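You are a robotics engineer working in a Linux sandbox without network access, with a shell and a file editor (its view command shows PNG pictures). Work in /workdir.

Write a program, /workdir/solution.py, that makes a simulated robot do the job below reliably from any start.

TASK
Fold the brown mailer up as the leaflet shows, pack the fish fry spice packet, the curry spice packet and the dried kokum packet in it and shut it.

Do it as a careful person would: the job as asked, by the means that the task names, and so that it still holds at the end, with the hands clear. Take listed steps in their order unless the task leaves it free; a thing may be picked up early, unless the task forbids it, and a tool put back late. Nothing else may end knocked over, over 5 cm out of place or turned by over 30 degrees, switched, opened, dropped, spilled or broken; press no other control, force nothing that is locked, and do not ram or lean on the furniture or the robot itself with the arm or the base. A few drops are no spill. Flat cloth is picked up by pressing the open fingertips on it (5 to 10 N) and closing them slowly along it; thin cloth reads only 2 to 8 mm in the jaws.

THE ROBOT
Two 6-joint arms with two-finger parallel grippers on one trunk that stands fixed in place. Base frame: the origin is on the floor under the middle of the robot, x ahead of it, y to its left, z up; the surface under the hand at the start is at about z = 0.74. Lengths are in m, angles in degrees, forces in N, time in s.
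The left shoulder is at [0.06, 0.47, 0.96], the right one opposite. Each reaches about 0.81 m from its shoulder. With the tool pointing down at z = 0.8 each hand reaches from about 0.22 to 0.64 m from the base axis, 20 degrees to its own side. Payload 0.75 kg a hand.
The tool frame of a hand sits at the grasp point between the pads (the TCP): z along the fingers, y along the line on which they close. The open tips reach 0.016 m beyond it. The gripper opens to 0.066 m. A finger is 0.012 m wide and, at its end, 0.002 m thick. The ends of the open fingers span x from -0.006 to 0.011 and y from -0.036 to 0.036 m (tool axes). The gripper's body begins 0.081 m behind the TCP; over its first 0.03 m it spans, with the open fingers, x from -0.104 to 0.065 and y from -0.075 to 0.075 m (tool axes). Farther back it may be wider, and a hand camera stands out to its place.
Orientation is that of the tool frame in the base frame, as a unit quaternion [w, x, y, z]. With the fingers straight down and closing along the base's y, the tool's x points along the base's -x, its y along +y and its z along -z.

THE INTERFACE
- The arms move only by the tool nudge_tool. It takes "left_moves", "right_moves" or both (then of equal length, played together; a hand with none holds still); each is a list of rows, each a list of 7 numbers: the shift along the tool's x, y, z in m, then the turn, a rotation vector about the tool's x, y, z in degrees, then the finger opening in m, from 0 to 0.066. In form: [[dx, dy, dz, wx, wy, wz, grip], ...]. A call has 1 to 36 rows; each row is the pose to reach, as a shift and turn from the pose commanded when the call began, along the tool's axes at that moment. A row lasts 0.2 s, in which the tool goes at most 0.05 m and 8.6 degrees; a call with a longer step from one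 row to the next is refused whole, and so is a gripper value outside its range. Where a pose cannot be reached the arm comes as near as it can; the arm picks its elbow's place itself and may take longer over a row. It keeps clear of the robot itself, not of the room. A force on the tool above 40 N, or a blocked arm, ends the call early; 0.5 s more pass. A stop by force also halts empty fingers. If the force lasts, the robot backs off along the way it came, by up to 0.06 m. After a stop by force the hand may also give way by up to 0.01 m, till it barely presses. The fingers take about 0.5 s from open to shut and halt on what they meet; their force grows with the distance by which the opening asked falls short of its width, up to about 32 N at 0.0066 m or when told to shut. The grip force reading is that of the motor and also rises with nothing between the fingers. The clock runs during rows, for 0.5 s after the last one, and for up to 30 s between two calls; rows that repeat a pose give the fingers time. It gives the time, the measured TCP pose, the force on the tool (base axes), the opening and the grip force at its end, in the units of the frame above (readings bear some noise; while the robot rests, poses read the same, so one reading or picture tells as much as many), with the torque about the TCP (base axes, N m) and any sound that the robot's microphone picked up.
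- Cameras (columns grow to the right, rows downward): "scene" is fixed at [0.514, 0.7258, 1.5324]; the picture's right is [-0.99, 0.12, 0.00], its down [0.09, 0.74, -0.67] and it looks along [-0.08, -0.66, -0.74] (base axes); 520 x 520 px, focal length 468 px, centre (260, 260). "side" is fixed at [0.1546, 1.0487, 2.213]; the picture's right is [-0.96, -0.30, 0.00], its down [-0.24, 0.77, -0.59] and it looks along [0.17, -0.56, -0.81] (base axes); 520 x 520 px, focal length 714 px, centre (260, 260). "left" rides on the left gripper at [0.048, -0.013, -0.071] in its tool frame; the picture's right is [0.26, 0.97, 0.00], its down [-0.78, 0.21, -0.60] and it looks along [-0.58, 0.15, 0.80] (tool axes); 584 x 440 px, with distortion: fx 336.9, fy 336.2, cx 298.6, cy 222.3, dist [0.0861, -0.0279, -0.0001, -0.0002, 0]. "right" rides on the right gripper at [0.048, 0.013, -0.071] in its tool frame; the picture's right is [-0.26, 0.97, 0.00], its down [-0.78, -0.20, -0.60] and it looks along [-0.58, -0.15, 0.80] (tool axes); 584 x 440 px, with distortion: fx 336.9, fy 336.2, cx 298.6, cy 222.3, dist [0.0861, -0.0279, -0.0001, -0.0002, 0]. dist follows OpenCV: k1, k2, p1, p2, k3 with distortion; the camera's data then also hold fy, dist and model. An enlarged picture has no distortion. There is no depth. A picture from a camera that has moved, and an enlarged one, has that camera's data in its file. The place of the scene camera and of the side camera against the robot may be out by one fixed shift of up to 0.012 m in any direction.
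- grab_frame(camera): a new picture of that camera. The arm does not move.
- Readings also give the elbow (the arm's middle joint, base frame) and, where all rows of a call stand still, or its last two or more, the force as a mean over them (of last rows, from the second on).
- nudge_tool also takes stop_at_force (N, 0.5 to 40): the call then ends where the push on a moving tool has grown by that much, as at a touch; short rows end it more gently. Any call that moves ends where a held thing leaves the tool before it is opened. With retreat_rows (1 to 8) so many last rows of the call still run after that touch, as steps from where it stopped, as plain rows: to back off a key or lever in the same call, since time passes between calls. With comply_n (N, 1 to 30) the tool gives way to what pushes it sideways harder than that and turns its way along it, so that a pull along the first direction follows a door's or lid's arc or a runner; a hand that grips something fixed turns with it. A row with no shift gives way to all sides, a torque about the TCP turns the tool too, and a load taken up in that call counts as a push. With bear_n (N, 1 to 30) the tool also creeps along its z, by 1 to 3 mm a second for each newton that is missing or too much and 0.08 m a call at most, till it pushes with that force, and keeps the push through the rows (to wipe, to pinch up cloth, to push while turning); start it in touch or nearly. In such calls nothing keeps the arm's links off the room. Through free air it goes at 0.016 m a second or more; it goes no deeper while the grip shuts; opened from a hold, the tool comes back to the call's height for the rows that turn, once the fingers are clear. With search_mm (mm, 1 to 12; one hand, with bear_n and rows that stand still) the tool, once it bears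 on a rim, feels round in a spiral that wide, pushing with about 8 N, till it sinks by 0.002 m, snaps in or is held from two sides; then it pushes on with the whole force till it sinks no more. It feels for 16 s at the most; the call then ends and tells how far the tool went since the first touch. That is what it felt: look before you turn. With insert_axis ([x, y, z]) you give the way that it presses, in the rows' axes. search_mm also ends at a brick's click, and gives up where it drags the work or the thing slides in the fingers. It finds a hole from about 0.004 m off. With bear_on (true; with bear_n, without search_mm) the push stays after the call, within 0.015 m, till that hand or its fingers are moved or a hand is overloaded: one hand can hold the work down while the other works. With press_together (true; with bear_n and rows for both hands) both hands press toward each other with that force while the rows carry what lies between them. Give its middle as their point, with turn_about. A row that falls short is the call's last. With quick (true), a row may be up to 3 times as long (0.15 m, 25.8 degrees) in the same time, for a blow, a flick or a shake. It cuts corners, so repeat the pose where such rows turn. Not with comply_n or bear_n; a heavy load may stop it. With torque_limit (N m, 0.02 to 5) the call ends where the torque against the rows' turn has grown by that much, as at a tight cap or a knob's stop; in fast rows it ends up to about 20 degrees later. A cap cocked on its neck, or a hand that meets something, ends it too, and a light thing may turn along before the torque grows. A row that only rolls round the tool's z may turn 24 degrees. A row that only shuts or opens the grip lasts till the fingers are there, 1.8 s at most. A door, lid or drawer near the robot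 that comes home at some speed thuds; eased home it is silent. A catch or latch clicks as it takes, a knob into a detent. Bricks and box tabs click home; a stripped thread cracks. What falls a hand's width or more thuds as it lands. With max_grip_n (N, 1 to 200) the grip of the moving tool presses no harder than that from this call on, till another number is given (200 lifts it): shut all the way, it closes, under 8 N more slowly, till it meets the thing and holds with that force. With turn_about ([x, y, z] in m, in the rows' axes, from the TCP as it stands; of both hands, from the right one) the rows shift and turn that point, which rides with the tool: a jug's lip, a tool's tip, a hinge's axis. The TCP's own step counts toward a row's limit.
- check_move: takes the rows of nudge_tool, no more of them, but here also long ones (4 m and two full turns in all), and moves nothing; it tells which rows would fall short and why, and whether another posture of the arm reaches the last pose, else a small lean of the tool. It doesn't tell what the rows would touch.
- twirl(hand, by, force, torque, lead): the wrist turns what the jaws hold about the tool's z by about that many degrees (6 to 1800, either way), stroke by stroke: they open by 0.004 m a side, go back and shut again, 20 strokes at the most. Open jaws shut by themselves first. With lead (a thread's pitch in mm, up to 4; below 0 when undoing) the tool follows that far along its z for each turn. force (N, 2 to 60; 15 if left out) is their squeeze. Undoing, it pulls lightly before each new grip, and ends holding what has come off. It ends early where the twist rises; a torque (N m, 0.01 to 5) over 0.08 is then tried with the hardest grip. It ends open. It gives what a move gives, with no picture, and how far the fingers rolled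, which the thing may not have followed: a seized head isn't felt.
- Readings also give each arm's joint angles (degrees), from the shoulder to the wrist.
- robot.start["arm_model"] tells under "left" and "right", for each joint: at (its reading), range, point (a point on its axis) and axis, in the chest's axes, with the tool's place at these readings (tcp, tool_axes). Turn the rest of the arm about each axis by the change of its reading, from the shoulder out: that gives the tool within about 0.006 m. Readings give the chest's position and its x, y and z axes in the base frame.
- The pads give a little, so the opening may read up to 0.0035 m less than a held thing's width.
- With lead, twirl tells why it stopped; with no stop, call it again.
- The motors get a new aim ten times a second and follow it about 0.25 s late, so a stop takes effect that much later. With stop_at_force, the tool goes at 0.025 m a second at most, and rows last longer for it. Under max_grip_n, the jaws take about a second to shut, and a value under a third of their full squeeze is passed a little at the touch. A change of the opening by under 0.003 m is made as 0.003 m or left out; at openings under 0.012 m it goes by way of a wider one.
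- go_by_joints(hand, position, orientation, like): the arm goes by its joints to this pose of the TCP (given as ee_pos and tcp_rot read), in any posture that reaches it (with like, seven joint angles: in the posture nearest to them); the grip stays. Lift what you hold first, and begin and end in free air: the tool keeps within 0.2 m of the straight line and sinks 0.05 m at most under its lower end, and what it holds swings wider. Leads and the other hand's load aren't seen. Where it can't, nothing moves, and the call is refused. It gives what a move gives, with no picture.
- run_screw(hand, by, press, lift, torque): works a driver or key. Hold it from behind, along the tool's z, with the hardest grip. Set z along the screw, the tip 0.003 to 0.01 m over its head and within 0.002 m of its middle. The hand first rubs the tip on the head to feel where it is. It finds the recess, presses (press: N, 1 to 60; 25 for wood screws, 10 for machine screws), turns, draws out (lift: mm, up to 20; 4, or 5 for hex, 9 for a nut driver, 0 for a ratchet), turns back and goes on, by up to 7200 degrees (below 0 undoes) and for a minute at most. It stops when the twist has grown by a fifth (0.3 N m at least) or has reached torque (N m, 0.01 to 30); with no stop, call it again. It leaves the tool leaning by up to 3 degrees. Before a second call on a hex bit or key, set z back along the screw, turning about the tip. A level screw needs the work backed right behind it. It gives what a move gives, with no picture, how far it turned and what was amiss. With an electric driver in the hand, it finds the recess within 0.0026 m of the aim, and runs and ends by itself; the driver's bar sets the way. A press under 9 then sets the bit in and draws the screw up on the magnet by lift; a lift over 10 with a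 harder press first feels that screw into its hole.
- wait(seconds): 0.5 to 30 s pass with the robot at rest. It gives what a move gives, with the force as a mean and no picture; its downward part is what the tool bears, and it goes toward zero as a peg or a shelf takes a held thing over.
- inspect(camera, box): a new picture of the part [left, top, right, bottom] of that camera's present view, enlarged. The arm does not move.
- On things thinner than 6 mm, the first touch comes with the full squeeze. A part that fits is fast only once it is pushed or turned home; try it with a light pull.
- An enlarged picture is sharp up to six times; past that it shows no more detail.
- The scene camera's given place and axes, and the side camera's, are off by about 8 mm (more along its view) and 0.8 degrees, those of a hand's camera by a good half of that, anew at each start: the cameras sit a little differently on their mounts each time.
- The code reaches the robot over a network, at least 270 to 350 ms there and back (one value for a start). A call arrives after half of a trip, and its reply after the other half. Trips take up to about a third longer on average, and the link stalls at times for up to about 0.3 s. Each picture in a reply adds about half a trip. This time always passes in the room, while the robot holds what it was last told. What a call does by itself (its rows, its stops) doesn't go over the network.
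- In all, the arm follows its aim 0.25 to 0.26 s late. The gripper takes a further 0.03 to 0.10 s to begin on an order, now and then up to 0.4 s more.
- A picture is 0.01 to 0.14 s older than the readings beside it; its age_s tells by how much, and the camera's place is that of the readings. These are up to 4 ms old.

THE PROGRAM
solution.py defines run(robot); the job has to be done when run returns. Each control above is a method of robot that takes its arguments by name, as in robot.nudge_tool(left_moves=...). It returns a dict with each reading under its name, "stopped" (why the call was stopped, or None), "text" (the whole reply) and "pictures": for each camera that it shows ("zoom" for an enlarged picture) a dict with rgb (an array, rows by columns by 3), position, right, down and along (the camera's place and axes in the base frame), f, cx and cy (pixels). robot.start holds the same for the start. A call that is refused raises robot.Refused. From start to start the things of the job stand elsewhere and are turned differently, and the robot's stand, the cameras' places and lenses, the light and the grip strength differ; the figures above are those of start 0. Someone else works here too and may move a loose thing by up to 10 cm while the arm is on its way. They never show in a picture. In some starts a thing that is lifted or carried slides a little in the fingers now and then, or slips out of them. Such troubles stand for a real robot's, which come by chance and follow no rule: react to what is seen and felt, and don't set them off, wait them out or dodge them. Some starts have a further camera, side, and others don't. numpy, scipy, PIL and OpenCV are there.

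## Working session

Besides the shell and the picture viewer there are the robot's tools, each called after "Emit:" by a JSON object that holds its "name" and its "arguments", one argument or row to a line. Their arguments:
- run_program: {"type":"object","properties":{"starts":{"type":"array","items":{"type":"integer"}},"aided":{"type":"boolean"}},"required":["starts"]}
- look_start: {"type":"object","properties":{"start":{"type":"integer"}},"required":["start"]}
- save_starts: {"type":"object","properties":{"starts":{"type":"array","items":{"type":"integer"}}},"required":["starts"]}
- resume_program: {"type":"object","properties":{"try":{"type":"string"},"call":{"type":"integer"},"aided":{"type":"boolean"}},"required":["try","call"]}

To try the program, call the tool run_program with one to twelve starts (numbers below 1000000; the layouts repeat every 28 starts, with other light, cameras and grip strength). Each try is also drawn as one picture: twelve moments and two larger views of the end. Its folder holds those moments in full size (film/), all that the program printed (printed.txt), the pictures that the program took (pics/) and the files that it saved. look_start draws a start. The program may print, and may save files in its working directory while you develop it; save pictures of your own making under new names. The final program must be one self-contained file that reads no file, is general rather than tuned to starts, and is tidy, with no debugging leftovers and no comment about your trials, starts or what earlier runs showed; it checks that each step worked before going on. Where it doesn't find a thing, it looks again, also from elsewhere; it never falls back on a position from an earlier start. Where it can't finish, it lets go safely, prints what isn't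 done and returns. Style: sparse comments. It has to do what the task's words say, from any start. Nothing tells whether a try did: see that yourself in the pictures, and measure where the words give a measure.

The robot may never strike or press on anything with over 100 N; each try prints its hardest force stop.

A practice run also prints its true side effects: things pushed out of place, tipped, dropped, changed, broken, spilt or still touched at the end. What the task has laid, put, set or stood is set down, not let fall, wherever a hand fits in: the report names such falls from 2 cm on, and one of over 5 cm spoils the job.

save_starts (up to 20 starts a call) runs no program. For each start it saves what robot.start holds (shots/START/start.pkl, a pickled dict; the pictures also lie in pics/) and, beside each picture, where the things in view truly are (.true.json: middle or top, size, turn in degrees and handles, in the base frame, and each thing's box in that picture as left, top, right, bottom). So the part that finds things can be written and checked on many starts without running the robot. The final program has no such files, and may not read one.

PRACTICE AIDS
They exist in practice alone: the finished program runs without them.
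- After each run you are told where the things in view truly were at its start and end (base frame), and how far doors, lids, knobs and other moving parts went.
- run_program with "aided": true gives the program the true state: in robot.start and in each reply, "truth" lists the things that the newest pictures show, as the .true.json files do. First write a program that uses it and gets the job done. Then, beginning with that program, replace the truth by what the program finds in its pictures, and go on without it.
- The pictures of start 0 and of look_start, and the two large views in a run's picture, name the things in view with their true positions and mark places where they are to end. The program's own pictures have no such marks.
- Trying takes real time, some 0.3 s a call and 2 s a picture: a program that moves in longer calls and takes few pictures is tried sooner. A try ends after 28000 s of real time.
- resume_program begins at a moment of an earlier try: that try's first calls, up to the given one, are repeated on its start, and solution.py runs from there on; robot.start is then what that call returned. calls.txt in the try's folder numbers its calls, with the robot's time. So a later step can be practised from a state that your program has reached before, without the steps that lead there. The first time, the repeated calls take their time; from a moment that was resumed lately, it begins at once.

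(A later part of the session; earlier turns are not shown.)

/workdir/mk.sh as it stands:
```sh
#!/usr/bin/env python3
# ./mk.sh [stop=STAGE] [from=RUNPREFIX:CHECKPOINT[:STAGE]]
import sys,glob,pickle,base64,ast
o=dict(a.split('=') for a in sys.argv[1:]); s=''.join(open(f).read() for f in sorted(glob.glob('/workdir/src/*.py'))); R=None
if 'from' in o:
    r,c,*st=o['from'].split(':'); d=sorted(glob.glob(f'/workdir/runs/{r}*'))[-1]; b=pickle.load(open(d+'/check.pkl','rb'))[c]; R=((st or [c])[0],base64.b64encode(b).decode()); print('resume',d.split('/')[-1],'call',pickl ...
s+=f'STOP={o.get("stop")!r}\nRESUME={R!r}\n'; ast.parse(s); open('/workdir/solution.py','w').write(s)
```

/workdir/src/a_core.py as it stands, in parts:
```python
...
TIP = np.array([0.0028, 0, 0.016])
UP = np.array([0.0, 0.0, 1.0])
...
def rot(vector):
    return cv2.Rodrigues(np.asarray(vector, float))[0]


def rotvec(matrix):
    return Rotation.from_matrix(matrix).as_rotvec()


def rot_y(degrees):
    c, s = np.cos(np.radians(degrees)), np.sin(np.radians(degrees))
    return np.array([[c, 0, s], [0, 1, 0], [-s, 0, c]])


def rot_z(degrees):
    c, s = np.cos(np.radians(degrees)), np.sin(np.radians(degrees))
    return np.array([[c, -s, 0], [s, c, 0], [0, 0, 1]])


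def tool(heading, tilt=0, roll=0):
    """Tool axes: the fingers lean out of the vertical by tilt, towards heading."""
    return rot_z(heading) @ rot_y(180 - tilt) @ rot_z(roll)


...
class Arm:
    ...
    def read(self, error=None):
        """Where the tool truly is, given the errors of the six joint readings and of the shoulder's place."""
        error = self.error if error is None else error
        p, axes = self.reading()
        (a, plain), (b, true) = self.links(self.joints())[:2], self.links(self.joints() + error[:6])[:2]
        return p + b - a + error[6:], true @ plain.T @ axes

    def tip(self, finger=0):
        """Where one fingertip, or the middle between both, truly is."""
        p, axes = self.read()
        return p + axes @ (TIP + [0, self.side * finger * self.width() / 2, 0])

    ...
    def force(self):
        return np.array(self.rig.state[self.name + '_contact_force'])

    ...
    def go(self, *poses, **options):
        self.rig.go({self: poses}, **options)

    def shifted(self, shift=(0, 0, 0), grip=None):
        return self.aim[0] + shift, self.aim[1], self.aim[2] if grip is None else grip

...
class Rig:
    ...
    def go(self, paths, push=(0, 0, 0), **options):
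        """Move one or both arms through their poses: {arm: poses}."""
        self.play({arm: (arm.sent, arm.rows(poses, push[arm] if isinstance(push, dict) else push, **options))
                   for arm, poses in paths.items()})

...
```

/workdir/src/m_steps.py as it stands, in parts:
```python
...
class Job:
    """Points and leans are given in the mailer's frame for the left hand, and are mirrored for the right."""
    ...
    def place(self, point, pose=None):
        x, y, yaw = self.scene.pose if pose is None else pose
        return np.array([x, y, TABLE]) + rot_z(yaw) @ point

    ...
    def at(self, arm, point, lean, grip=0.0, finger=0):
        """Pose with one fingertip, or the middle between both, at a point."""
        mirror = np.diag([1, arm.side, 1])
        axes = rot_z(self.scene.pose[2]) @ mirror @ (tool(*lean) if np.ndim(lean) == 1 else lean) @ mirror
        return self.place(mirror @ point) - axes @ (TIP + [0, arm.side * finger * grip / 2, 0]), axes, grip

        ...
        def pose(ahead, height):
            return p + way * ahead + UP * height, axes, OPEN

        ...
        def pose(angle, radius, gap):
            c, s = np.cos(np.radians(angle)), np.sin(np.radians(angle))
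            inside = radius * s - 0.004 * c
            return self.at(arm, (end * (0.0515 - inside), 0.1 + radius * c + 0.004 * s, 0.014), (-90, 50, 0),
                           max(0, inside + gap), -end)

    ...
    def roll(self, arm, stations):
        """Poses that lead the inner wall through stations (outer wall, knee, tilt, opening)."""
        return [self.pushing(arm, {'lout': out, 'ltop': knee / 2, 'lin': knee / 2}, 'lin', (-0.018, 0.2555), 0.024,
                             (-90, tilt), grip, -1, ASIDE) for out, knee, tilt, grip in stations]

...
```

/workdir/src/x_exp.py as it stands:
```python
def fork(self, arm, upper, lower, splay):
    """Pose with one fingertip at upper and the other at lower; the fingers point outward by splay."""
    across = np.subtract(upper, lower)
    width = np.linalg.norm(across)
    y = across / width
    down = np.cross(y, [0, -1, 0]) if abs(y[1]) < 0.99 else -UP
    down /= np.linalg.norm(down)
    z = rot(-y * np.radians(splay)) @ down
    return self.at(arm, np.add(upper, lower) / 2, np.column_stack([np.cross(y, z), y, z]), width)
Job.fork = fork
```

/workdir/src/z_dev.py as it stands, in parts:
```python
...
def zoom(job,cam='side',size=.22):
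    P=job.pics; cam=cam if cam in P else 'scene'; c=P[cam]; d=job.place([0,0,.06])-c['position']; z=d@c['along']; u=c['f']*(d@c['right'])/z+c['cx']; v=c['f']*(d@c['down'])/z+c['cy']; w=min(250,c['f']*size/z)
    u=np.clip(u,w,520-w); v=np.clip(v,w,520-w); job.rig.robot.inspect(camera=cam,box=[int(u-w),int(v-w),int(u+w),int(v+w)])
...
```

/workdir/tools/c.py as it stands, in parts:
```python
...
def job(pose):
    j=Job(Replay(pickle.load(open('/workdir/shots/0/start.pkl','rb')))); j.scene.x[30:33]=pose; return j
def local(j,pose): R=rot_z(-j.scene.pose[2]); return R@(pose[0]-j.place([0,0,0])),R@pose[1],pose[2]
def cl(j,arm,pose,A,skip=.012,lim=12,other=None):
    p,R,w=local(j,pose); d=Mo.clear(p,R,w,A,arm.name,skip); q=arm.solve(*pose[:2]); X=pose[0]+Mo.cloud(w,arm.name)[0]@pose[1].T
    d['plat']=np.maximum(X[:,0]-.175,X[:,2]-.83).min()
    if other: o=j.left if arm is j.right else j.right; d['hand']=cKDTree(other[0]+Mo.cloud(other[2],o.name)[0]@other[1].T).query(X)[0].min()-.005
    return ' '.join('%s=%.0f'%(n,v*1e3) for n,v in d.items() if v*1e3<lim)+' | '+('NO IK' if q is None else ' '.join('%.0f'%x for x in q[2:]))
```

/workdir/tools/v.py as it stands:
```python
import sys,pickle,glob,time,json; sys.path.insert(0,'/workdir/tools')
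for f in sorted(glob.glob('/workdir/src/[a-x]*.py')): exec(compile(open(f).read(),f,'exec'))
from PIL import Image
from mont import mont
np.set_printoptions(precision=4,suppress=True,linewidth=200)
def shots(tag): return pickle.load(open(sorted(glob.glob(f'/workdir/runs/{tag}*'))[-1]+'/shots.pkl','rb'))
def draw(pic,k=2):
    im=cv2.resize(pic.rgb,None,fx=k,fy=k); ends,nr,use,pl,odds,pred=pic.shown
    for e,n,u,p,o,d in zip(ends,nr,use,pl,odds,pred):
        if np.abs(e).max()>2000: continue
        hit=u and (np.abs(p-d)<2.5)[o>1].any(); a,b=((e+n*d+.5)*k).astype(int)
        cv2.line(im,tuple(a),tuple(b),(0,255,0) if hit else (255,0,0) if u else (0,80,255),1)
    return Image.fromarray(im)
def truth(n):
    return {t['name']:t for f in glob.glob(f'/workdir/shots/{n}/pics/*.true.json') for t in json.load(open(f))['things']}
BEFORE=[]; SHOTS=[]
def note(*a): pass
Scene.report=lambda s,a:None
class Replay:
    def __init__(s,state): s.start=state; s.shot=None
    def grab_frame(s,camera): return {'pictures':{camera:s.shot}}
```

```bash
cd /workdir && cat src/c_sight.py; cat tools/c.py; cat nt lg
```

```text
# ---------------------------------------------------------------- fitting shapes to pictures

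class Picture:
    """A camera picture as brightness and warmth of colour, with the dark robot masked out."""

    def __init__(self, shot):
        self.rgb = shot['rgb']
        self.place = np.array(shot['position'], float)
        self.axes = np.column_stack([shot['right'], shot['down'], shot['along']])
        self.focal = np.array([shot['f'], shot.get('fy', shot['f'])])
        self.centre = np.array([shot['cx'], shot['cy']]) - 0.5
        self.bend = shot.get('dist', (0, 0))[:2]
        self.logs = np.log(cv2.GaussianBlur(self.rgb.astype(np.float32), (0, 0), 0.7) + 4)
        self.light = self.logs.mean(2)
        self.warm = self.logs[..., 0] - self.logs[..., 2]
        tint = np.maximum(0, cv2.GaussianBlur(self.warm, (0, 0), 2) - np.percentile(self.warm, 20) - 0.05)
        dark = (self.light + 3 * tint < np.percentile(self.light, 75) - 0.9).astype(np.uint8)
        dark = cv2.morphologyEx(dark, cv2.MORPH_OPEN, np.ones((7, 7)))
        self.free = 1 - cv2.dilate(dark, np.ones((9, 9))).astype(np.float32)

    def pixels(self, points):
        """Where points given in the camera's axes appear."""
        flat = points[..., :2] / np.maximum(points[..., 2:], 1e-3)
        square = np.minimum((flat ** 2).sum(-1, keepdims=True), 1.5)
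        return flat * (1 + self.bend[0] * square + self.bend[1] * square ** 2) * self.focal + self.centre

    def hide(self, points):
        """Mask out a solid whose corners are given in the camera's axes."""
        hull = cv2.convexHull(self.pixels(points).round().astype(np.int32))
        cv2.fillConvexPoly(self.free, hull, 0)
        cv2.polylines(self.free, [hull], True, 0, 7)

    def sample(self, layer, pixels):
        flat = pixels.reshape(len(pixels), -1, 2).astype(np.float32)
        values = cv2.remap(layer, flat[..., 0], flat[..., 1], cv2.INTER_LINEAR)
        return values.reshape(pixels.shape[:-1] + layer.shape[2:])

    def across(self, ends, normals, offsets, *layers):
        """Mean profiles of the layers across line pieces."""
        line = ends[:, :1] + (ends[:, 1:] - ends[:, :1]) * np.linspace(0, 1, 9)[:, None]
        grid = line[:, :, None] + (offsets[..., None] * normals[:, None])[:, None]
        return [self.sample(layer, grid).mean(1) for layer in layers]


def drop(profiles, width):
    """Height of a downward step at each place of the profiles."""
    return -2.5 * width * gaussian_filter1d(profiles, width, axis=1, order=1)


def dip(profiles, width):
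    return 2.8 * width ** 2 * gaussian_filter1d(profiles, width, axis=1, order=2)


def peaks(scores, offsets, count=5):
    """Offsets and heights of each profile's highest peaks."""
    before, here, after = scores[:, :-2], scores[:, 1:-1], scores[:, 2:]
    heights = np.where((here > before) & (here >= after) & (before > 0) & (after > 0), here, 0)
    places = offsets[:, 1:-1] + (offsets[:, 1:2] - offsets[:, :1]) * (before - after) / np.minimum(
        2 * (before - 2 * here + after), -1e-6)
    best = np.argsort(-heights, 1)[:, :count]
    return np.take_along_axis(places, best, 1), np.take_along_axis(heights, best, 1)


def associate(slopes, places, odds, noise, mean, cov, beam=60):
    """Kalman filter over the pieces that follows the likeliest choices among their peaks."""
    means, covs, scores = mean[None], cov[None], np.zeros(1)
    for i in np.argsort(-odds.max(1) ** 2 / (odds.sum(1) + 1)):
        gains = covs @ slopes[i]
        spread = (gains @ slopes[i] + noise[i] ** 2)[:, None]
        errors = places[i] - (means @ slopes[i])[:, None]
        options = np.log(odds[i] + 1e-9) - errors ** 2 / (2 * spread) - np.log(2 * np.pi * spread) / 2
        options = np.column_stack([options, np.full(len(means), MISSED)])
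        settled = spread < 4 * noise[i] ** 2
        options[settled & (options < options.max(1, keepdims=True))] = -np.inf
        options += scores[:, None]
        best = np.argsort(-options.ravel())[:beam]
        parent, choice = np.divmod(best[options.ravel()[best] > options.max() - 25], options.shape[1])
        step = gains[parent] / spread[parent] * (choice < odds.shape[1])[:, None]
        means = means[parent] + step * errors[parent, choice % odds.shape[1]][:, None]
        covs = covs[parent] - step[:, :, None] * gains[parent][:, None]
        scores = options[parent, choice]
    return means[0], covs[0], scores[0]


MISSED = -0.7


def fit(picture, shape, mean, cov, limit=60, rounds=3):
    """Improve an estimate so that the shape's lines lie on those of the picture.

    shape(x) picks line pieces and returns a function that gives their ends in the camera's axes,
    a point on the inner side of each, and a function that rates profiles across them.
    """
    x, result = mean, (mean, cov, 0.0)
    for turn in range(rounds):
        ends_at, inner, rate = shape(x)
        points = ends_at(x)
        ends = picture.pixels(points)
        middle, run = ends.mean(1), ends[:, 1] - ends[:, 0]
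        length = np.linalg.norm(run, axis=1)
        normals = run[:, ::-1] * [1, -1] / (length[:, None] + 1e-9)
        normals *= np.where(((picture.pixels(inner) - middle) * normals).sum(1) > 0, -1, 1)[:, None]
        slopes = np.column_stack([((picture.pixels(ends_at(x + 1e-5 * e)).mean(1) - middle) * normals).sum(1) / 1e-5
                                  for e in np.eye(len(x))])
        doubt = np.sqrt(((slopes @ cov) * slopes).sum(1))
        reach = np.clip(3 * doubt, 5, limit) if turn < rounds - 1 else np.full(len(doubt), 5)
        spacing = np.clip(0.0008 * picture.focal[0] / np.maximum(points[:, :, 2].mean(1), 0.02), 1, 2.5)
        offsets = spacing[:, None] * np.arange(-reach.max() - 6, reach.max() + 7)
        scores, worth, noise = rate(ends, normals, offsets)
        scores = scores * (np.abs(offsets) < (reach + 3 * spacing)[:, None])
        places, heights = peaks(scores, offsets)
        odds = worth[:, None] * np.minimum(heights, 1.3) ** 2 * np.minimum(length / 15, 1)[:, None]
        use = (points[:, :, 2].min(1) > 0.03) & (length > 4) & (odds.max(1) > 0.5)
        if not use.any():
            break
        step, after, score = associate(slopes[use], places[use], odds[use], (noise * spacing)[use], mean - x, cov)
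        picture.shown = ends, normals, use, places, odds, slopes @ step  #dev
        x = x + step
        result = x, after, score
    return result


def cut_lines():
    """Short pieces of the blank's edges and creases: panel, both ends, outward direction, is a crease."""
    pieces = []
    for index, (name, (_, _, _, outline)) in enumerate(PANELS.items()):
        corners = np.array(outline)
        hinges = [(np.array(point), np.array(axis)) for other, (parent, point, axis, _) in PANELS.items()
                  if parent and name in (other, parent)]
        for a, b in zip(corners, np.roll(corners, -1, 0)):
            length = np.linalg.norm(b - a)
            way = (b - a) / length
            out = way[::-1] * [1, -1]
            out *= np.sign(out @ (a - corners.mean(0)))
            crease = [i for i, (point, axis) in enumerate(hinges) if abs(axis @ out) < 1e-6 and abs((a - point) @ out) < 1e-3]
            if length < 0.018 or crease and (name == 'base' or crease[0] > 0):
                continue
            cuts = np.linspace(0.003, length - 0.003, max(1, round(length / 0.024)) + 1)
            pieces += [(index, [a + way * s, a + way * t], out, bool(crease)) for s, t in zip(cuts, cuts[1:])]
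    base = list(PANELS).index('base')
    pieces += [(base, [(-0.009, y), (0.009, y)], (0, np.sign(y)), True) for y in (SLOT, -SLOT)]
    panel, ends, out, crease = map(np.array, zip(*pieces))
    return panel, np.pad(ends, ((0, 0), (0, 0), (0, 1))), np.pad(out, ((0, 0), (0, 1))), crease


SLOT = 0.0972
LINES = cut_lines()


def depths(rays, axes, shifts):
    """How far along the rays, in their own lengths, each panel is met."""
    result = np.full((len(PANELS), len(rays)), np.inf)
    for i, (_, _, _, outline) in enumerate(PANELS.values()):
        t = (shifts[i] @ axes[i][:, 2]) / (rays @ axes[i][:, 2] + 1e-12)
        local = ((rays * t[:, None] - shifts[i]) @ axes[i])[:, None, :2] - outline
        sides = np.roll(outline, -1, 0) - np.array(outline)
        turns = np.sign(sides[:, 0] * local[..., 1] - sides[:, 1] * local[..., 0])
        inside = (np.abs(turns.sum(1)) == len(outline)) & (t > 0)
        result[i, inside] = t[inside]
    return result


def mailer_shape(picture, placed, angles):
    """The mailer's visible lines; placed(x) gives each panel's axes and shift in the camera's axes."""
    def shape(x):
        panel, ends, out, crease = LINES
        bend = np.clip(np.r_[0, angles(x)][panel], -100, 100) * crease
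        axes, shifts = placed(x)
        middle = np.einsum('nij,nj->ni', axes[panel], ends.mean(1)) + shifts[panel]
        outward = np.einsum('nij,nj->ni', axes[panel], out)
        facing = -np.sign((axes[panel][:, :, 2] * middle).sum(1))
        distance = np.linalg.norm(middle, axis=1)
        seen = depths(middle, axes, shifts).min(0) > 1 - 0.005 / distance
        backed = np.isfinite(depths(middle + outward * 0.004, axes, shifts).min(0))
        slant = -(outward * middle).sum(1) / distance * ~crease
        mitre = UP - out * np.tan(np.radians(bend / 2))[:, None]
        pick = np.r_[np.flatnonzero(seen), np.flatnonzero(seen & (slant > 0.25))]
        cut = np.arange(len(pick)) >= seen.sum()
        side = np.where((slant[pick] > 0) & ~cut, -1, 1) * facing[pick]
        ends = ends[pick] + (side[:, None] * HALF * mitre[pick])[:, None]
        panel, crease, backed, bent = panel[pick], crease[pick], backed[pick], np.abs(bend[pick]) > 20

        def ends_at(y):
            axes, shifts = placed(y)
            return np.einsum('nij,nkj->nki', axes[panel], ends) + shifts[panel][:, None]

        def rate(pixels, normals, offsets):
            light, warm, free = picture.across(pixels, normals, offsets, picture.light, picture.warm, picture.free)
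            outline = (1.5 * drop(warm, 1.6) - 0.5 * drop(warm, 4.5)) / 0.18
            line = dip(light, 1.8) / np.where(crease, 0.06, 0.15)[:, None]
            step = drop(light, 1.2) / 0.2
            scores = np.select([kind[:, None] for kind in (cut, crease & bent, crease, backed)],
                               [0.6 * step, 0.5 * line + 1.5 * np.abs(step), line, np.maximum(line, np.abs(step))], outline)
            scores = scores * (minimum_filter1d(free, 5, axis=1) > 0.8)
            return scores, np.where(crease | backed | cut, 15, 40), np.where(backed & ~crease, 1.3, 0.9)

        return ends_at, (middle - outward * 0.004)[pick], rate
    return shape


def finger_edge(side, front, outer, back):
    """Point on one of an open finger's four long edges, so far back from its tip, in the tool's axes."""
    return [0.0075 + 0.215 * back if front else -0.002 - 0.346 * back,
            side * (0.0357 + 0.4 * back if outer else 0.033 + 0.092 * back), 0.016 - back]


def finger_shape(picture, seen):
    """The outline of the open fingers; seen(x, points) takes points from the tool's axes to the camera's."""
    ends = []
    for side in (1, -1):
        ends += [[finger_edge(side, edge, edge, back + step) for step in (0.001, 0.008)]
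                 for edge in (True, False) for back in (0, 0.008, 0.016, 0.024)]
        ends += [[(x + step, side * 0.033, 0.016) for step in (0, 0.0038)] for x in (-0.001, 0.0028)]
    ends = np.array(ends)
    back = 0.02 - ends[:, :, 2].mean(1)
    inner = np.column_stack([np.full(len(ends), 0.003), np.sign(ends[:, 0, 1]) * (0.034 + 0.2 * back), 0.016 - back])

    def rate(pixels, normals, offsets):
        light, = picture.across(pixels, normals, offsets, picture.light)
        within = ((pixels > 3) & (pixels < np.array(picture.light.shape[::-1]) - 4)).all((1, 2))
        return -drop(light, 1.0) / 0.7 * within[:, None], np.full(len(light), 60), np.full(len(light), 0.8)

    return lambda x: (lambda y: seen(y, ends), seen(x, inner), rate)


def find_blank(picture, place, axes):
    """The place and turn at which the flat blank's outline best matches a picture."""
    cell, first = 0.004, np.array([-0.2, -0.5])
    grid = np.stack(np.meshgrid(*(a + cell * np.arange(330) for a in first), [TABLE], indexing='ij'), -1)[:, :, 0]
    local = (grid - place) @ axes
    pixels = picture.pixels(local)
    warm = cv2.GaussianBlur(picture.sample(picture.warm, pixels), (0, 0), 1.5)
    free = cv2.erode(picture.sample(picture.free, pixels), np.ones((5, 5))) * (local[..., 2] > 0.1)
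    slope = np.stack(np.gradient(warm), -1)
    slope *= (free / np.maximum(np.linalg.norm(slope, axis=-1), 0.025))[..., None]
    slope = cv2.GaussianBlur(slope, (0, 0), 1)
    _, ends, out, crease = LINES
    flat = [np.array(a) for a in zip(*frames({}).values())]
    bare = ~crease & np.isinf(depths(ends.mean(1) + out * 0.004 - UP, flat[0], flat[1] - UP).min(0))
    best = (-np.inf, None)
    for yaw in range(-75, 76, 3):
        scores = np.zeros((170, 170))
        for point, normal in zip(ends.mean(1)[bare] @ rot_z(yaw).T, out[bare] @ rot_z(yaw).T):
            i, j = 80 + np.round(point[:2] / cell).astype(int)
            scores -= slope[i:i + 170, j:j + 170] @ normal[:2]
        if scores.max() > best[0]:
            best = (scores.max(), [*(first + cell * (80 + np.array(np.unravel_index(scores.argmax(), scores.shape)))), yaw])
    return best[1]


class Scene:
    """One joint estimate of the arms' and cameras' errors, the mailer's place and its creases' angles."""

    CREASES = list(PANELS)[1:]
    ARM = [0.4, 0.4, 0.5, 2.5, 2.5, 2.5] + [0.0025] * 3 + [0.005] * 3 + [0.005] * 3
    JITTER = [0.0008] * 3 + [0.003] * 3
    POSE = slice(30, 33)

    def __init__(self, rig):
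        self.rig = rig
        self.cov = np.diag(self.ARM * 2 + [1, 1, 90] + [0.2] * len(self.CREASES)) ** 2
        self.x = np.zeros(len(self.cov))
        self.mounted = set()

    @property
    def pose(self):
        return self.x[self.POSE].copy()

    @property
    def angles(self):
        return dict(zip(self.CREASES, self.x[33:]))

    def assume(self, index, value, doubt):
        self.x[index] = value
        self.cov[index] = self.cov[:, index] = 0
        self.cov[index, index] = doubt ** 2

    def expect(self, doubt, **angles):
        for name, angle in angles.items():
            self.assume(33 + self.CREASES.index(name), angle, doubt)

    def expect_pose(self, pose=None, shift=0.006, turn=2.5):
        for i, (value, doubt) in enumerate(zip(self.pose if pose is None else pose, (shift, shift, turn))):
            self.assume(30 + i, value, doubt)

    def camera(self, arm, picture):
        """Functions of the estimate: the camera's place and axes in the tool's frame and in the room."""
        p, axes = arm.reading()
        place, turned = axes.T @ (picture.place - p), axes.T @ picture.axes
        first = 0 if arm.side > 0 else 15

        def on_tool(x):
            return place + x[first + 9:first + 12], rot(x[first + 12:first + 15]) @ turned

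        def in_room(x):
            (p, axes), (c, view) = arm.read(x[first:first + 9]), on_tool(x)
            jitter = np.r_[x[len(self.x):], np.zeros(6)]
            return p + axes @ c + jitter[:3], rot(jitter[3:6]) @ axes @ view

        return on_tool, in_room

    def snap(self, arm):
        """Take a picture with the fingers open; the first ones also show how the camera sits on the hand."""
        picture = Picture(self.rig.robot.grab_frame(camera=arm.name)['pictures'][arm.name])
        on_tool, in_room = self.camera(arm, picture)

        def seen(x, points):
            place, axes = on_tool(x)
            return (points - place) @ axes

        if arm not in self.mounted:
            x, cov, score = fit(picture, finger_shape(picture, seen), self.x, self.cov)
            note(f'fingers {score:.0f}')  #dev
            if score > 25:
                self.x, self.cov = x, cov
                self.mounted.add(arm)
        for side in (1, -1):
            picture.hide(seen(self.x, np.array([finger_edge(side, front, outer, back) for front in (True, False)
                                                for outer in (True, False) for back in (0, 0.055)])))
        return picture, in_room

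    def loosen(self):
        """Allow for the mailer having shifted and its raised panels having settled."""
        raised = [on(self.angles, name, *np.mean(PANELS[name][3], 0))[2] > 0.004 for name in self.CREASES]
        self.cov += np.diag(np.r_[np.zeros(30), 0.003, 0.003, 1, 3 * np.array(raised)]) ** 2

    def look(self, arm, search=False, needed=15, **guesses):
        """Fit the mailer to a new picture from this hand, and tell whether it was made out.

        Guesses give for some creases a row of angles to start from; the best fit counts.
        """
        picture, in_room = self.snap(arm)
        if search:
            self.expect_pose(find_blank(picture, *in_room(self.x)), 0.03, 4)

        def placed(x):
            place, axes = in_room(x)
            turn, origin = rot_z(x[32]), np.array([x[30], x[31], TABLE])
            turns, shifts = map(np.array, zip(*frames(dict(zip(self.CREASES, x[33:]))).values()))
            return axes.T @ turn @ turns, (shifts @ turn.T + origin - place) @ axes

        n, fits = len(self.x), []
        BEFORE.append(dict(x=self.x.copy(), cov=self.cov.copy(), shot=len(SHOTS) - 1, guesses=guesses))  #dev
        for angles in zip(*guesses.values()) if guesses else [()]:
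            self.expect(9, **dict(zip(guesses, angles)))
            fits.append(fit(picture, mailer_shape(picture, placed, lambda x: x[33:n]), np.r_[self.x, np.zeros(6)],
                            block_diag(self.cov, np.diag(self.JITTER) ** 2), 25 if search else 60))
            fits[-1] += (getattr(picture, 'shown', None),)  #dev
        self.scores = [round(f[2]) for f in fits]  #dev
        x, cov, score = max(fits, key=lambda result: result[2])[:3]
        self.picture, self.score, picture.shown = picture, score, max(fits, key=lambda result: result[2])[3]  #dev
        if score >= needed:
            self.x, self.cov = x[:n], cov[:n, :n]
            self.rig.left.error, self.rig.right.error = x[:9], x[15:24]
        self.report(arm)  #dev
        return score >= needed
# clearances of designed poses, in the mailer's frame
exec(open('/workdir/tools/v.py').read())
import model as Mo, b as Bb
from scipy.spatial import cKDTree
def job(pose):
    j=Job(Replay(pickle.load(open('/workdir/shots/0/start.pkl','rb')))); j.scene.x[30:33]=pose; return j
def local(j,pose): R=rot_z(-j.scene.pose[2]); return R@(pose[0]-j.place([0,0,0])),R@pose[1],pose[2]
def cl(j,arm,pose,A,skip=.012,lim=12,other=None):
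    p,R,w=local(j,pose); d=Mo.clear(p,R,w,A,arm.name,skip); q=arm.solve(*pose[:2]); X=pose[0]+Mo.cloud(w,arm.name)[0]@pose[1].T
    d['plat']=np.maximum(X[:,0]-.175,X[:,2]-.83).min()
    if other: o=j.left if arm is j.right else j.right; d['hand']=cKDTree(other[0]+Mo.cloud(other[2],o.name)[0]@other[1].T).query(X)[0].min()-.005
    return ' '.join('%s=%.0f'%(n,v*1e3) for n,v in d.items() if v*1e3<lim)+' | '+('NO IK' if q is None else ' '.join('%.0f'%x for x in q[2:]))
#!/bin/bash
for d in $(ls -d /workdir/runs/${1}* | tail -${2:-1}); do echo "== $(basename $d)"; sed 's/  */ /g; s/\[ /[/g; s/ \]/]/g; s/\b0\./\./g' $d/notes.txt | cut -c1-260; done
#!/bin/bash
d=$(ls -d /workdir/runs/* | tail -1); [ -n "$2" ] && d=$(ls -d /workdir/runs/$2* | tail -1)
tail -n +${1:-1} $d/log.txt | sed 's/  */ /g; s/\[ /[/g; s/ \]/]/g; s/\b0\./\./g' | cut -c1-300
```

```bash
cd /workdir && ls runs | tail -8; sed -n '/STAGES = (find/,/^import pickle/p' runs/049*/solution.py | cut -c1-220; ./nt 049 | sed 's/lwing=.*//; s/rbe=.*//'; cat tools/model.py | head -60
```

```text
043_start23
044_start23
045_start23
046_start23
047_start23
048_start23
049_start23
050_start23
    STAGES = (find, square_up, lift_wing, raise_back, move_out, set_back, lift_front, raise_front, hold_front, left_ears, left_side)
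def pre(self):
    now = self.scene.angles
    self.lead(self.by_wing((now['back'], now['lid'], -3), (90, -15, 0), (92, 0, 0), (92, 16, 0)), 2, self.by_wing((89, 3, -5)))
    self.mark('lid')
    self.scene.expect(4, back=87, lid=3)
    self.left_side()
def exp(self):
    a, r = self.left, self.right
    def deep(z, g, y=0.1): return self.at(a, (-0.012, y, z), rot_y(-ASIDE) @ tool(-90, 0, -90), g)
    def m(t, a=a): self.mark('%s %s F %s w %.1f' % (t, ((a.read()[0] - a.aim[0]) * 1e3).round(), a.force().round(), (a.width() - a.aim[2]) * 1e3))
    def clamp(tilt, dz, reach=0.013):
        y, z = 0.0956 - reach * np.sin(np.radians(tilt - 5)), 0.0781 - reach * np.cos(np.radians(tilt - 5))
        return self.at(a, (-0.012, y, z + dz), rot_y(-ASIDE) @ tool(-90, tilt, -90), (0.1042 - y) / np.cos(np.radians(tilt)), -1)
    a.go(a.shifted(grip=0.016), dwell=0.4); m('16')
    a.go(deep(0.045, 0.016))
    self.rig.play({a: (a.sent, a.rows([deep(0.045, 0)], dwell=1))}, max_grip_n=6); m('shut')
    a.go(deep(0.03, 0), push=-UP * 12, step=0.002); m('drag')
    self.rig.play({a: (a.sent, a.rows([a.shifted(grip=0.016)], dwell=0.4))}, max_grip_n=200)
    a.go(deep(0.05, 0.016, 0.098), clamp(20, 0.003, 0.022))
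    for T in (42,):
        a.go(clamp(T, 0.005), step=0.01); m('tilted %d' % T)
        for n, dz in ((6, 0), (12, -0.003), (17, -0.006), (21, -0.008)):
            a.go(clamp(T, dz), push=self.towards(a, (0, -0.1, -1)) * n, step=0.002, dwell=0.4); m(n)
        a.go(clamp(T, 0.005), step=0.003)
    a.go(clamp(20, 0.003, 0.022), deep(0.045, 0.016, 0.098)); m('back')
    self.rig.play({a: (a.sent, a.rows([deep(0.045, 0)], dwell=1))}, max_grip_n=6); m('shut')
    a.go(deep(0.03, 0), push=-UP * 12, step=0.002); m('drag')
    a.go(a.shifted(grip=0.05), dwell=0.6); self.mark('50')
Job.STAGES += (pre, exp,)
ASIDE=20
import pickle, sys, traceback, base64
== 049_start23
130 239s >> pre
133 pinched 1.9 | 397 239 0 -10/0 back=82 front=90 lbe=95 lfe=94 lid=-32 
134 farthest | 398 239 0 -10/0 back=93 front=90 lbe=95 lfe=94 lid=14 
137 lid | 398 239 -1 -10/0 back=88 front=90 lbe=95 lfe=94 lid=2 
139 look l 106 3 -2 .9 front=90(90) back=88(88) tuck=-4? lfe=95(94) lbe=49(95)? 
144 pried -7.4/.1 -.1/.3 51.9/67.0 | 398 239 0 -10/0 back=88 front=90 lbe=95 lfe=94 lid=2 lin=57 lout=3 ltop=14 
147 look l 36/39 2 2 .7 front=90(90) back=88(88) tuck=-4(0)? lfe=93(94) lbe=39(95) lin=25(25)? 
150 roll | 398 239 0 -10/0 back=88 front=90 lfe=94 lid=2 lin=25 
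151 roll | 398 239 -1 -10/0 back=88 front=90 lfe=94 lid=2 lin=31 ltop=4 
152 roll | 398 239 -1 -10/0 back=88 front=90 lbe=95 lfe=94 lid=2 lin=43 ltop=8 
153 roll | 398 239 0 -10/0 back=88 front=90 lbe=95 lfe=94 lid=2 lin=50 lout=22 ltop=12 
154 roll | 398 239 -1 -10/0 back=88 front=90 lbe=95 lfe=94 lid=2 lin=53 lout=44 ltop=13 
155 roll | 398 239 -1 -10/0 back=88 front=90 lbe=95 lfe=94 lid=2 lin=60 lout=65 ltop=14 
156 roll | 398 239 -1 -10/0 back=88 front=90 lbe=95 lfe=94 lid=2 lin=73 lout=82 ltop=14 
157 roll | 398 239 -1 -10/0 back=88 front=90 lbe=95 lfe=94 lid=2 lin=90 lout=88 ltop=14 
158 roll | 398 239 -1 -10/0 back=88 front=90 lbe=95 lfe=94 lid=2 lin=112 lout=86 ltop=13 
159 roll | 398 239 -1 -10/0 back=88 front=90 lbe=90 lfe=89 lid=2 lin=130 lout=89 ltop=12 
160 roll | 398 239 -1 -10/0 back=88 front=90 lbe=90 lfe=90 lid=2 lin=136 lout=90 ltop=21 
162 clicked | 398 239 0 -10/0 back=88 front=90 lbe=90 lfe=90 lin=124 lout=90 ltop=51 
163 293s >> exp
164 16 [2. -2. 6.] F [-2. -. 16.] w .0 | 398 239 0 -10/0 back=88 front=90 lbe=90 lfe=90 lin=123 lout=90 ltop=51 
166 shut [-3. -3. .] F [-. -1. -1.] w 13.1 | 397 240 0 -9/0 back=88 front=90 lbe=90 lfe=90 lin=126 lout=90 ltop=45 
167 drag [-4. -1. -2.] F [. -2. 15.] w 9.6 | 397 240 0 -9/0 back=88 front=90 lbe=90 lfe=90 lin=122 lout=90 ltop=57 
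170 tilted 42 [. 2. -1.] F [-3. 1. -1.] w .6 | 399 238 0 -10/0 back=86 front=89 lbe=89 lfe=89 lin=107 lout=86 ltop=29 
171 6 [. 1. 3.] F [-2. 2. 17.] w -2.3 | 399 238 -1 -10/0 back=86 front=89 lbe=89 lfe=89 lin=124 lout=89 ltop=24 
172 12 [1. 1. 6.] F [-5. 4. 28.] w -2.3 | 399 238 -1 -10/0 back=86 front=89 lbe=89 lfe=89 lin=125 lout=89 ltop=24 
173 17 [1. . 8.] F [-6. 3. 36.] w -1.9 | 399 238 -1 -10/0 back=86 front=89 lbe=89 lfe=89 lin=120 lout=89 ltop=30 
FAILED Trouble('a move was cut short') [('exp', 1009), ('go', 184), ('go', 250), ('play', 245)]
import sys; sys.path.insert(0,'/workdir/tools')
from b import *
from PIL import Image, ImageDraw
def _panels():
    P={'base':(None,None,None,[(-.0515,-.103),(.0515,-.103),(.0515,.103),(-.0515,.103)])}
    rect=lambda x0,x1,y0,y1:[(x0,y0),(x1,y0),(x1,y1),(x0,y1)]
    P['front']=('base',(-.0515,0),(0,1),rect(-.125,-.0515,-.1,.1))
    P['back']=('base',(.0515,0),(0,-1),rect(.0515,.125,-.1,.1))
    P['lid']=('back',(.125,0),(0,-1),rect(.125,.224,-.0924,.0924))
    P['tuck']=('lid',(.224,0),(0,-1),[(.224,-.088),(.272,-.088),(.286,-.082),(.292,-.068),(.292,.068),(.286,.082),(.272,.088),(.224,.088)])
    for n,s in (('l',1),('r',-1)):
        m=lambda Q,k=1:[(k*x,s*y) for x,y in Q]
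        ear=[(.0545,.1),(.1225,.1),(.1225,.12),(.105,.148),(.0545,.148)]
        P[n+'fe']=('front',(0,s*.1),(s,0),m(ear,-1)); P[n+'be']=('back',(0,s*.1),(s,0),m(ear))
        P[n+'out']=('base',(0,s*.1032),(s,0),m(rect(-.053,.053,.1032,.1763)))
        P[n+'top']=(n+'out',(0,s*.1763),(s,0),m(rect(-.049,.049,.1763,.1833)))
        P[n+'in']=(n+'top',(0,s*.1833),(s,0),m([(-.049,.1833),(.049,.1833),(.0465,.2555),(-.0465,.2555)]))
        P[n+'wing']=('lid',(0,s*.0924),(s,0),m([(.127,.0924),(.217,.0924),(.194,.156),(.17,.155),(.143,.126)]))
    return P
PANELS=_panels()
def frames(A):
    F={}
    for n,(par,piv,ax,poly) in PANELS.items():
        if par is None: F[n]=(np.eye(3),np.array([0,0,.0015])); continue
        R,t=F[par]; Q=Rv(np.radians(A.get(n,0))*np.array([*ax,0.])); p=np.array([*piv,0.])
        F[n]=(R@Q,t+R@(p-Q@p))
    return F
def _hp(poly):
    V=np.array(poly); E=np.roll(V,-1,0)-V; N=np.c_[E[:,1],-E[:,0]]; N/=np.linalg.norm(N,axis=1)[:,None]
    if (N@(V.mean(0))-(N*V).sum(1)).max()>0: N=-N
    return N,(N*V).sum(1)
HP={n:_hp(p[3]) for n,p in PANELS.items()}
def pdist(X,F,n):
    R,t=F[n]; L=(X-t)@R; N,c=HP[n]; d=(L[...,:2]@N.T-c).max(-1); z=np.abs(L[...,2])-.0015
    return np.where((d<0)&(z<0),np.maximum(d,z),np.hypot(np.maximum(d,0),np.maximum(z,0)))
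def _box(x,y,z,h):
    ax=[np.linspace(a,b,int(np.ceil((b-a)/h))+1) for a,b in(x,y,z)]; G=np.stack(np.meshgrid(*ax,indexing='ij'),-1).reshape(-1,3)
    on=sum((G[:,i]==ax[i][0])|(G[:,i]==ax[i][-1]) for i in range(3))
    return G[on>=2]
def cloud(w,hand='left',h=.005):
    P=[];S=[]
    for s in np.arange(0,.0971,h*.8):
        x0,x1=-.006-.316*min(s,.076),.006+.276*min(s,.076); y0,y1=w/2+.052*s,w/2+.002+.36*min(s,.065)
        for k in(1,-1):
            for x in(x0,(x0+x1)/2,x1):
                for y in(y0,y1): P.append([x,k*y,.016-s]); S.append(s)
    cy=-.013*SIDE[hand]
    B=np.vstack([_box((-.025,.025),(-.075,.075),(-.107,-.081),h),_box((-.04,.03),(-.035,.035),(-.14,-.107),h*1.5),_box((-.108,-.06),(-.022,.022),(-.14,-.09),h),_box((-.06,-.03),(-.022,.022),(-.14,-.11),h*1.5),_box((.04,.065),(cy-.018,cy+.018),(-.097,-.071),h),_box((-.03,.03),(-.035,.035),(-.225,-.14),h*2)])
    return np.vstack([P,B]),np.r_[S,np.full(len(B),.1)]
def clear(p,R,w,A,hand='left',skip=.012,only=None):
    C,S=cloud(w,hand); X=p+C@R.T; F=frames(A); X=X[S>=skip]
    d={n:pdist(X,F,n).min() for n in PANELS}; d['table']=X[:,2].min()
    return d
def show(scenes,out='/workdir/view/m1.png',views=((0,0),(90,0),(0,90)),px=220,k=520,c=(0,0,.1)):
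    im=Image.new('RGB',(px*len(scenes),px*len(views)),'white'); D=ImageDraw.Draw(im)
    for i,(A,hands,*lab) in enumerate(scenes):
        F=frames(A)
        for j,(az,el) in enumerate(views):
            V=Rz(az)@Ry(el); f=lambda X:[(i*px+px/2-k*q[1],j*px+px/2-k*q[2]) for q in (np.atleast_2d(X)-c)@V]
            for n,pp in PANELS.items():
```

```bash
cd /workdir && cat shots/23/pics/*scene*.true.json 2>/dev/null | python3 -c "
import json,sys
d=json.load(sys.stdin)
d=d if isinstance(d,list) else d.get('things',d)
for t in d: print({k:v for k,v in t.items() if k!='box'})
" | cut -c1-330; ls shots/23 shots/23/pics
```

```text
{'name': 'brown mailer', 'centre': [0.397, 0.313, 0.741], 'size': [0.206, 0.103, 0.003], 'yaw': -111.0, 'tilt': 0, 'foot_top_z': [0.74, 0.743]}
{'name': 'fish fry spice packet', 'centre': [0.327, -0.259, 0.752], 'size': [0.1, 0.056, 0.016], 'yaw': 6.0, 'tilt': 0, 'foot_top_z': [0.744, 0.76]}
{'name': 'brown mailer inside', 'top': [0.4, 0.312, 0.743], 'size': [0.162, 0.076], 'yaw': -111.0}
{'name': 'curry spice packet', 'centre': [0.322, -0.164, 0.752], 'size': [0.1, 0.056, 0.016], 'yaw': -1.0, 'tilt': 0, 'foot_top_z': [0.744, 0.76]}
{'name': 'dried kokum packet', 'centre': [0.317, -0.069, 0.752], 'size': [0.1, 0.056, 0.016], 'yaw': 5.0, 'tilt': 0, 'foot_top_z': [0.744, 0.76]}
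{'name': 'narrow parcel tray', 'centre': [0.322, -0.164, 0.745], 'size': [0.16, 0.3, 0.011], 'yaw': 3.0, 'tilt': 0, 'foot_top_z': [0.74, 0.751]}
{'name': 'brown mailer right front ear', 'centre': [0.272, 0.23, 0.741], 'handles': [[0.27, 0.213, 0.741]], 'moves': 'turns', 'axis': [-0.93, 0.36, 0.0], 'pivot': [0.278, 0.252, 0.741], 'now': -0.0, 'shut_open': [90.0, 0.0]}
{'name': 'brown mailer right outer wall', 'centre': [0.347, 0.183, 0.741], 'moves': 'turns', 'axis': [-0.93, 0.36, 0.0], 'pivot': [0.36, 0.217, 0.741], 'now': -0.0, 'shut_open': [90.0, 0.0]}
{'name': 'brown mailer right inner wall', 'centre': [0.319, 0.109, 0.741], 'handles': [[0.309, 0.082, 0.741]], 'moves': 'turns', 'axis': [-0.93, 0.36, 0.0], 'pivot': [0.331, 0.142, 0.741], 'now': 0.0, 'shut_open': [90.0, 0.0]}
{'name': 'brown mailer front wall', 'centre': [0.315, 0.345, 0.741], 'moves': 'turns', 'axis': [0.36, 0.93, 0.0], 'pivot': [0.348, 0.332, 0.741], 'now': -0.0, 'shut_open': [90.0, 0.0]}
{'name': 'brown mailer right wall top', 'centre': [0.332, 0.145, 0.741], 'moves': 'turns', 'axis': [-0.93, 0.36, 0.0], 'pivot': [0.334, 0.149, 0.741], 'now': 0.0, 'shut_open': [90.0, 0.0]}
{'name': 'brown mailer right back ear', 'centre': [0.434, 0.168, 0.741], 'handles': [[0.424, 0.154, 0.741]], 'moves': 'turns', 'axis': [-0.93, 0.36, 0.0], 'pivot': [0.444, 0.188, 0.741], 'now': 0.0, 'shut_open': [90.0, 0.0]}
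{'name': 'brown mailer back wall', 'centre': [0.479, 0.282, 0.741], 'moves': 'turns', 'axis': [-0.36, -0.93, 0.0], 'pivot': [0.445, 0.295, 0.741], 'now': -0.0, 'shut_open': [90.0, 0.0]}
{'name': 'brown mailer left front ear', 'centre': [0.359, 0.459, 0.741], 'handles': [[0.369, 0.473, 0.741]], 'moves': 'turns', 'axis': [0.93, -0.36, 0.0], 'pivot': [0.349, 0.438, 0.741], 'now': -0.0, 'shut_open': [90.0, 0.0]}
{'name': 'brown mailer right lid wing', 'centre': [0.516, 0.141, 0.741], 'handles': [[0.514, 0.11, 0.741]], 'moves': 'turns', 'axis': [-0.93, 0.36, 0.0], 'pivot': [0.525, 0.166, 0.741], 'now': 0.0, 'shut_open': [90.0, 0.0]}
{'name': 'brown mailer left outer wall', 'centre': [0.446, 0.444, 0.741], 'moves': 'turns', 'axis': [0.93, -0.36, 0.0], 'pivot': [0.433, 0.41, 0.741], 'now': -0.0, 'shut_open': [90.0, 0.0]}
shots/23:
pics
start.pkl

shots/23/pics:
000_left.json
000_left.png
000_left.true.json
000_right.json
000_right.png
000_right.true.json
000_scene.json
000_scene.png
000_scene.true.json
000_side.json
000_side.png
000_side.true.json
```

```bash
cd /workdir && sed -i 's/(-90, tilt), grip, -1, ASIDE)/(-90, tilt), grip, -1, 6)/; s/rot_y(-ASIDE) @ tool(-90, 0, -90)/rot_y(-6) @ tool(-90, 0, -90)/' src/m_steps.py && ./mk.sh && cat > /tmp/t.py <<'E'
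exec(open('/workdir/tools/c.py').read())
j=job((0.398,0.239,-10)); a,r=j.left,j.right
A=dict(back=88,front=90,lid=2,lbe=90,lfe=90,lout=90,ltop=45,lin=125)
P=j.fork(a,(0.032,0.098,0.084),(-0.018,0.0905,0.056),-26)
print(local(j,P))
for y,t in((0.04,45),(0.07,45),(0.085,45),(0.07,55),(0.085,60)):
    H=j.at(r,(-0.0515,y,0.056),(-90,t,0))
    print(y,t,cl(j,a,P,A,other=H,lim=30),'||',cl(j,r,H,A))
def about(axes,w,low): return j.at(a,low,axes,w,-1)
R0=rot_y(-20)@tool(-90,0,-90); R1=rot_z(10)@j.fork(a,(0.032,0.098,0.089),(-0.018,0.0905,0.058),-26)[1]
w=rotvec(R0.T@R1)
for t in np.linspace(0,1,7):
    P=about(R0@rot(w*t),0.059,(-0.018,np.interp(t,(0,1),(0.092,0.088)),0.058)); p,R,_=local(j,P)
    print(round(t,2),(p+R@(TIP+[0,0.0295,0])).round(3),cl(j,a,P,A,skip=0.006,other=H))
E
python3 /tmp/t.py
```

```text
(array([0.0017, 0.0848, 0.0821]), array([[-0.316 ,  0.8651,  0.3895],
       [ 0.8912,  0.1298,  0.4347],
       [ 0.3255,  0.4845, -0.812 ]]), np.float64(0.05779489596841577))
0.04 45 front=5 back=24 lid=10 tuck=10 lfe=7 lbe=22 lout=11 ltop=9 lin=4 lwing=19 hand=-1 | 122 -55 44 -3 || front=-1 rfe=10 | 39 21 33 -29
0.07 45 front=5 back=24 lid=10 tuck=10 lfe=7 lbe=22 lout=11 ltop=9 lin=4 lwing=19 hand=26 | 122 -55 44 -3 || front=-1 rfe=0 | 57 28 25 -38
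0.085 45 front=5 back=24 lid=10 tuck=10 lfe=7 lbe=22 lout=11 ltop=9 lin=4 lwing=19 | 122 -55 44 -3 || front=-1 rfe=-1 | 63 33 22 -43
0.07 55 front=5 back=24 lid=10 tuck=10 lfe=7 lbe=22 lout=11 ltop=9 lin=4 lwing=19 | 122 -55 44 -3 || front=-1 rfe=0 | 66 73 15 -83
0.085 60 front=5 back=24 lid=10 tuck=10 lfe=7 lbe=22 lout=11 ltop=9 lin=4 lwing=19 | 122 -55 44 -3 || front=-1 rfe=-1 | 75 114 17 -124
0.0 [-0.018  0.151  0.058] tuck=12 lfe=7 lout=10 ltop=6 lin=2 | 134 -11 16 20
0.17 [-0.007  0.149  0.067] front=11 tuck=-1 lfe=7 lout=10 ltop=7 lin=2 | 131 -23 23 21
0.33 [0.004 0.143 0.074] front=9 lid=10 tuck=-1 lfe=7 lout=10 ltop=7 lin=3 | 128 -31 28 18
0.5 [0.014 0.134 0.081] front=8 lid=4 tuck=-1 lfe=7 lout=11 ltop=8 lin=3 | 126 -38 33 15
0.67 [0.022 0.123 0.086] front=7 lid=-1 tuck=1 lfe=8 lout=11 ltop=9 lin=4 | 124 -45 38 10
0.83 [0.028 0.11  0.088] front=6 tuck=12 lfe=8 lout=12 ltop=10 lin=4 | 124 -52 41 6
1.0 [0.032 0.095 0.089] front=5 lfe=9 ltop=11 lin=5 | 124 -58 44 2
```

```bash
cd /workdir && cat >> src/x_exp.py <<'E'
def exp(self):
    a, r = self.left, self.right
    def deep(z, g, y=0.1): return self.at(a, (-0.018, y, z), rot_y(-6) @ tool(-90, 0, -90), g)
    def m(t, a=a):
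        R = rot_z(-self.scene.pose[2]); o = self.place([0, 0, 0])
        self.mark('%s up %s low %s F %s' % (t, (R @ (a.tip(1) - o) * 1e3).round(1), (R @ (a.tip(-1) - o) * 1e3).round(1), a.force().round()))
    r.go(r.shifted(grip=0.014)); r.go(self.at(r, (-0.0515, 0.07, 0.06), (-90, 45, 0), 0.014)); r.go(self.at(r, (-0.0515, 0.07, 0.06), (-90, 45, 0)), dwell=0.4); m('right')
    a.go(a.shifted(grip=0.016), dwell=0.4); m('16')
    a.go(deep(0.058, 0.016), self.at(a, (-0.018, 0.091, 0.058), rot_y(-6) @ tool(-90, 0, -90), 0.059, -1), step=0.01); m('open')
    def F(z, low, y=0.098): return self.fork(a, (0.032, y, z), (-0.018, low, z - 0.028), -26)
    R0, R1 = rot_y(-6) @ tool(-90, 0, -90), rot_z(-self.scene.pose[2]) @ F(0.089, 0.087)[1]
    w = rotvec(R0.T @ R1)
    a.go(*[self.at(a, (-0.018, 0.091 - 0.004 * t, 0.058 + 0.004 * t), R0 @ rot(w * t), 0.058, -1) for t in np.linspace(0, 1, 7)], dwell=0.4); m('fork')
    zoom(self)
    for z, low, n in ((0.084, 0.087, 2), (0.081, 0.088, 6), (0.081, 0.0905, 8), (0.079, 0.0905, 12), (0.079, 0.0925, 12), (0.077, 0.0925, 18), (0.077, 0.0945, 20)):
        a.go(F(z, low), push=-UP * n, step=0.002, dwell=0.4); m(n)
    zoom(self)
    a.go(F(0.09, 0.084), step=0.004, dwell=0.6); m('off')
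Job.STAGES += (exp,)
E
./mk.sh from=032:end:exp
```

```text
resume 032_start23 call 156
```

Emit:
{"name": "resume_program", "arguments": {
  "try": "032_start23",
  "call": 156,
  "aided": true
}}

```text
start 23: the program ran to its end; ended at 304 s after 16 calls; force stops 0; side effects: spice mailer front is still touched; spice mailer left inner is still touched; picture: runs/051_start23/film.png
truly, at the start (base frame, m): brown mailer middle [0.397, 0.313, 0.741], turned -111.0 degrees; fish fry spice packet middle [0.327, -0.259, 0.752], turned 6.0 degrees; brown mailer inside top [0.4, 0.312, 0.743], turned -111.0 degrees; curry spice packet middle [0.322, -0.164, 0.752], turned -1.0 degrees; dried kokum packet middle [0.317, -0.069, 0.752], turned 5.0 degrees; narrow parcel tray middle [0.322, -0.164, 0.745], turned 3.0 degrees; brown mailer right front ear middle [0.272, 0.23, 0.741], turned to -0.0 degrees (shut 90.0, open 0.0); brown mailer right outer wall middle [0.347, 0.183, 0.741], turned to -0.0 degrees (shut 90.0, open 0.0); brown mailer right inner wall middle [0.319, 0.109, 0.741], turned to 0.0 degrees (shut 90.0, open 0.0); brown mailer front wall middle [0.315, 0.345, 0.741], turned to -0.0 degrees (shut 90.0, open 0.0); brown mailer right wall top middle [0.332, 0.145, 0.741], turned to 0.0 degrees (shut 90.0, open 0.0); brown mailer right back ear middle [0.434, 0.168, 0.741], turned to 0.0 degrees (shut 90.0, open 0.0); brown mailer back wall middle [0.479, 0.282, 0.741], turned to -0.0 degrees (shut 90.0, open 0.0); brown mailer left front ear middle [0.359, 0.459, 0.741], turned to -0.0 degrees (shut 90.0, open 0.0); brown mailer right lid wing middle [0.516, 0.141, 0.741], turned to 0.0 degrees (shut 90.0, open 0.0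); brown mailer left outer wall middle [0.446, 0.444, 0.741], turned to -0.0 degrees (shut 90.0, open 0.0)
truly, at the end (base frame, m): brown mailer middle [0.395, 0.24, 0.745], turned -99.0 degrees; fish fry spice packet middle [0.324, -0.267, 0.752], turned 5.0 degrees; curry spice packet middle [0.32, -0.172, 0.752], turned -2.0 degrees; dried kokum packet middle [0.317, -0.077, 0.752], turned 4.0 degrees; brown mailer left inner wall middle [0.407, 0.318, 0.796], turned to 96.7 degrees (shut 90.0, open 0.0); brown mailer left wall top middle [0.412, 0.346, 0.818], turned to 41.2 degrees (shut 90.0, open 0.0); brown mailer right front ear middle [0.324, 0.128, 0.784], turned to -3.4 degrees (shut 90.0, open 0.0); brown mailer left outer wall middle [0.411, 0.345, 0.779], turned to 87.0 degrees (shut 90.0, open 0.0); brown mailer left back ear middle [0.444, 0.335, 0.78], turned to 88.7 degrees (shut 90.0, open 0.0); brown mailer left front ear middle [0.381, 0.344, 0.779], turned to 89.8 degrees (shut 90.0, open 0.0); brown mailer front wall middle [0.343, 0.249, 0.782], turned to 88.2 degrees (shut 90.0, open 0.0); brown mailer back wall middle [0.452, 0.233, 0.78], turned to 80.8 degrees (shut 90.0, open 0.0); brown mailer left lid wing middle [0.51, 0.346, 0.848], turned to -2.7 degrees (shut 90.0, open 0.0); brown mailer right outer wall middle [0.374, 0.102, 0.749], turned to 0.4 degrees (shut 90.0, open 0.0); brown mailer lid middle [0.492, 0.229, 0.853], turned to -32.1 degrees (shut 90.0, open 0.0); brown mailer right back ear middle [0.441, 0.111, 0.78], turned to -17.9 degrees (shut 90.0, open 0.0)
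truly, parts that move: brown mailer right front ear turns from 90 (shut) to 0 (open) degrees: -0 at the start, -3.4 to -0 on the way, -3.4 at the end; brown mailer right outer wall turns from 90 (shut) to 0 (open) degrees: -0 at the start, -0 to 2.1 on the way, 0.4 at the end; brown mailer right inner wall turns from 90 (shut) to 0 (open) degrees: 0 at the start, 0 to 0 on the way, 0 at the end; brown mailer front wall turns from 90 (shut) to 0 (open) degrees: -0 at the start, -0 to 90.1 on the way, 88.2 at the end; brown mailer right wall top turns from 90 (shut) to 0 (open) degrees: 0 at the start, 0 to 0.7 on the way, 0.7 at the end; brown mailer right back ear turns from 90 (shut) to 0 (open) degrees: 0 at the start, -17.9 to 0 on the way, -17.9 at the end; brown mailer back wall turns from 90 (shut) to 0 (open) degrees: -0 at the start, -0 to 80.9 on the way, 80.8 at the end; brown mailer left front ear turns from 90 (shut) to 0 (open) degrees: -0 at the start, -0 to 89.9 on the way, 89.8 at the end
```

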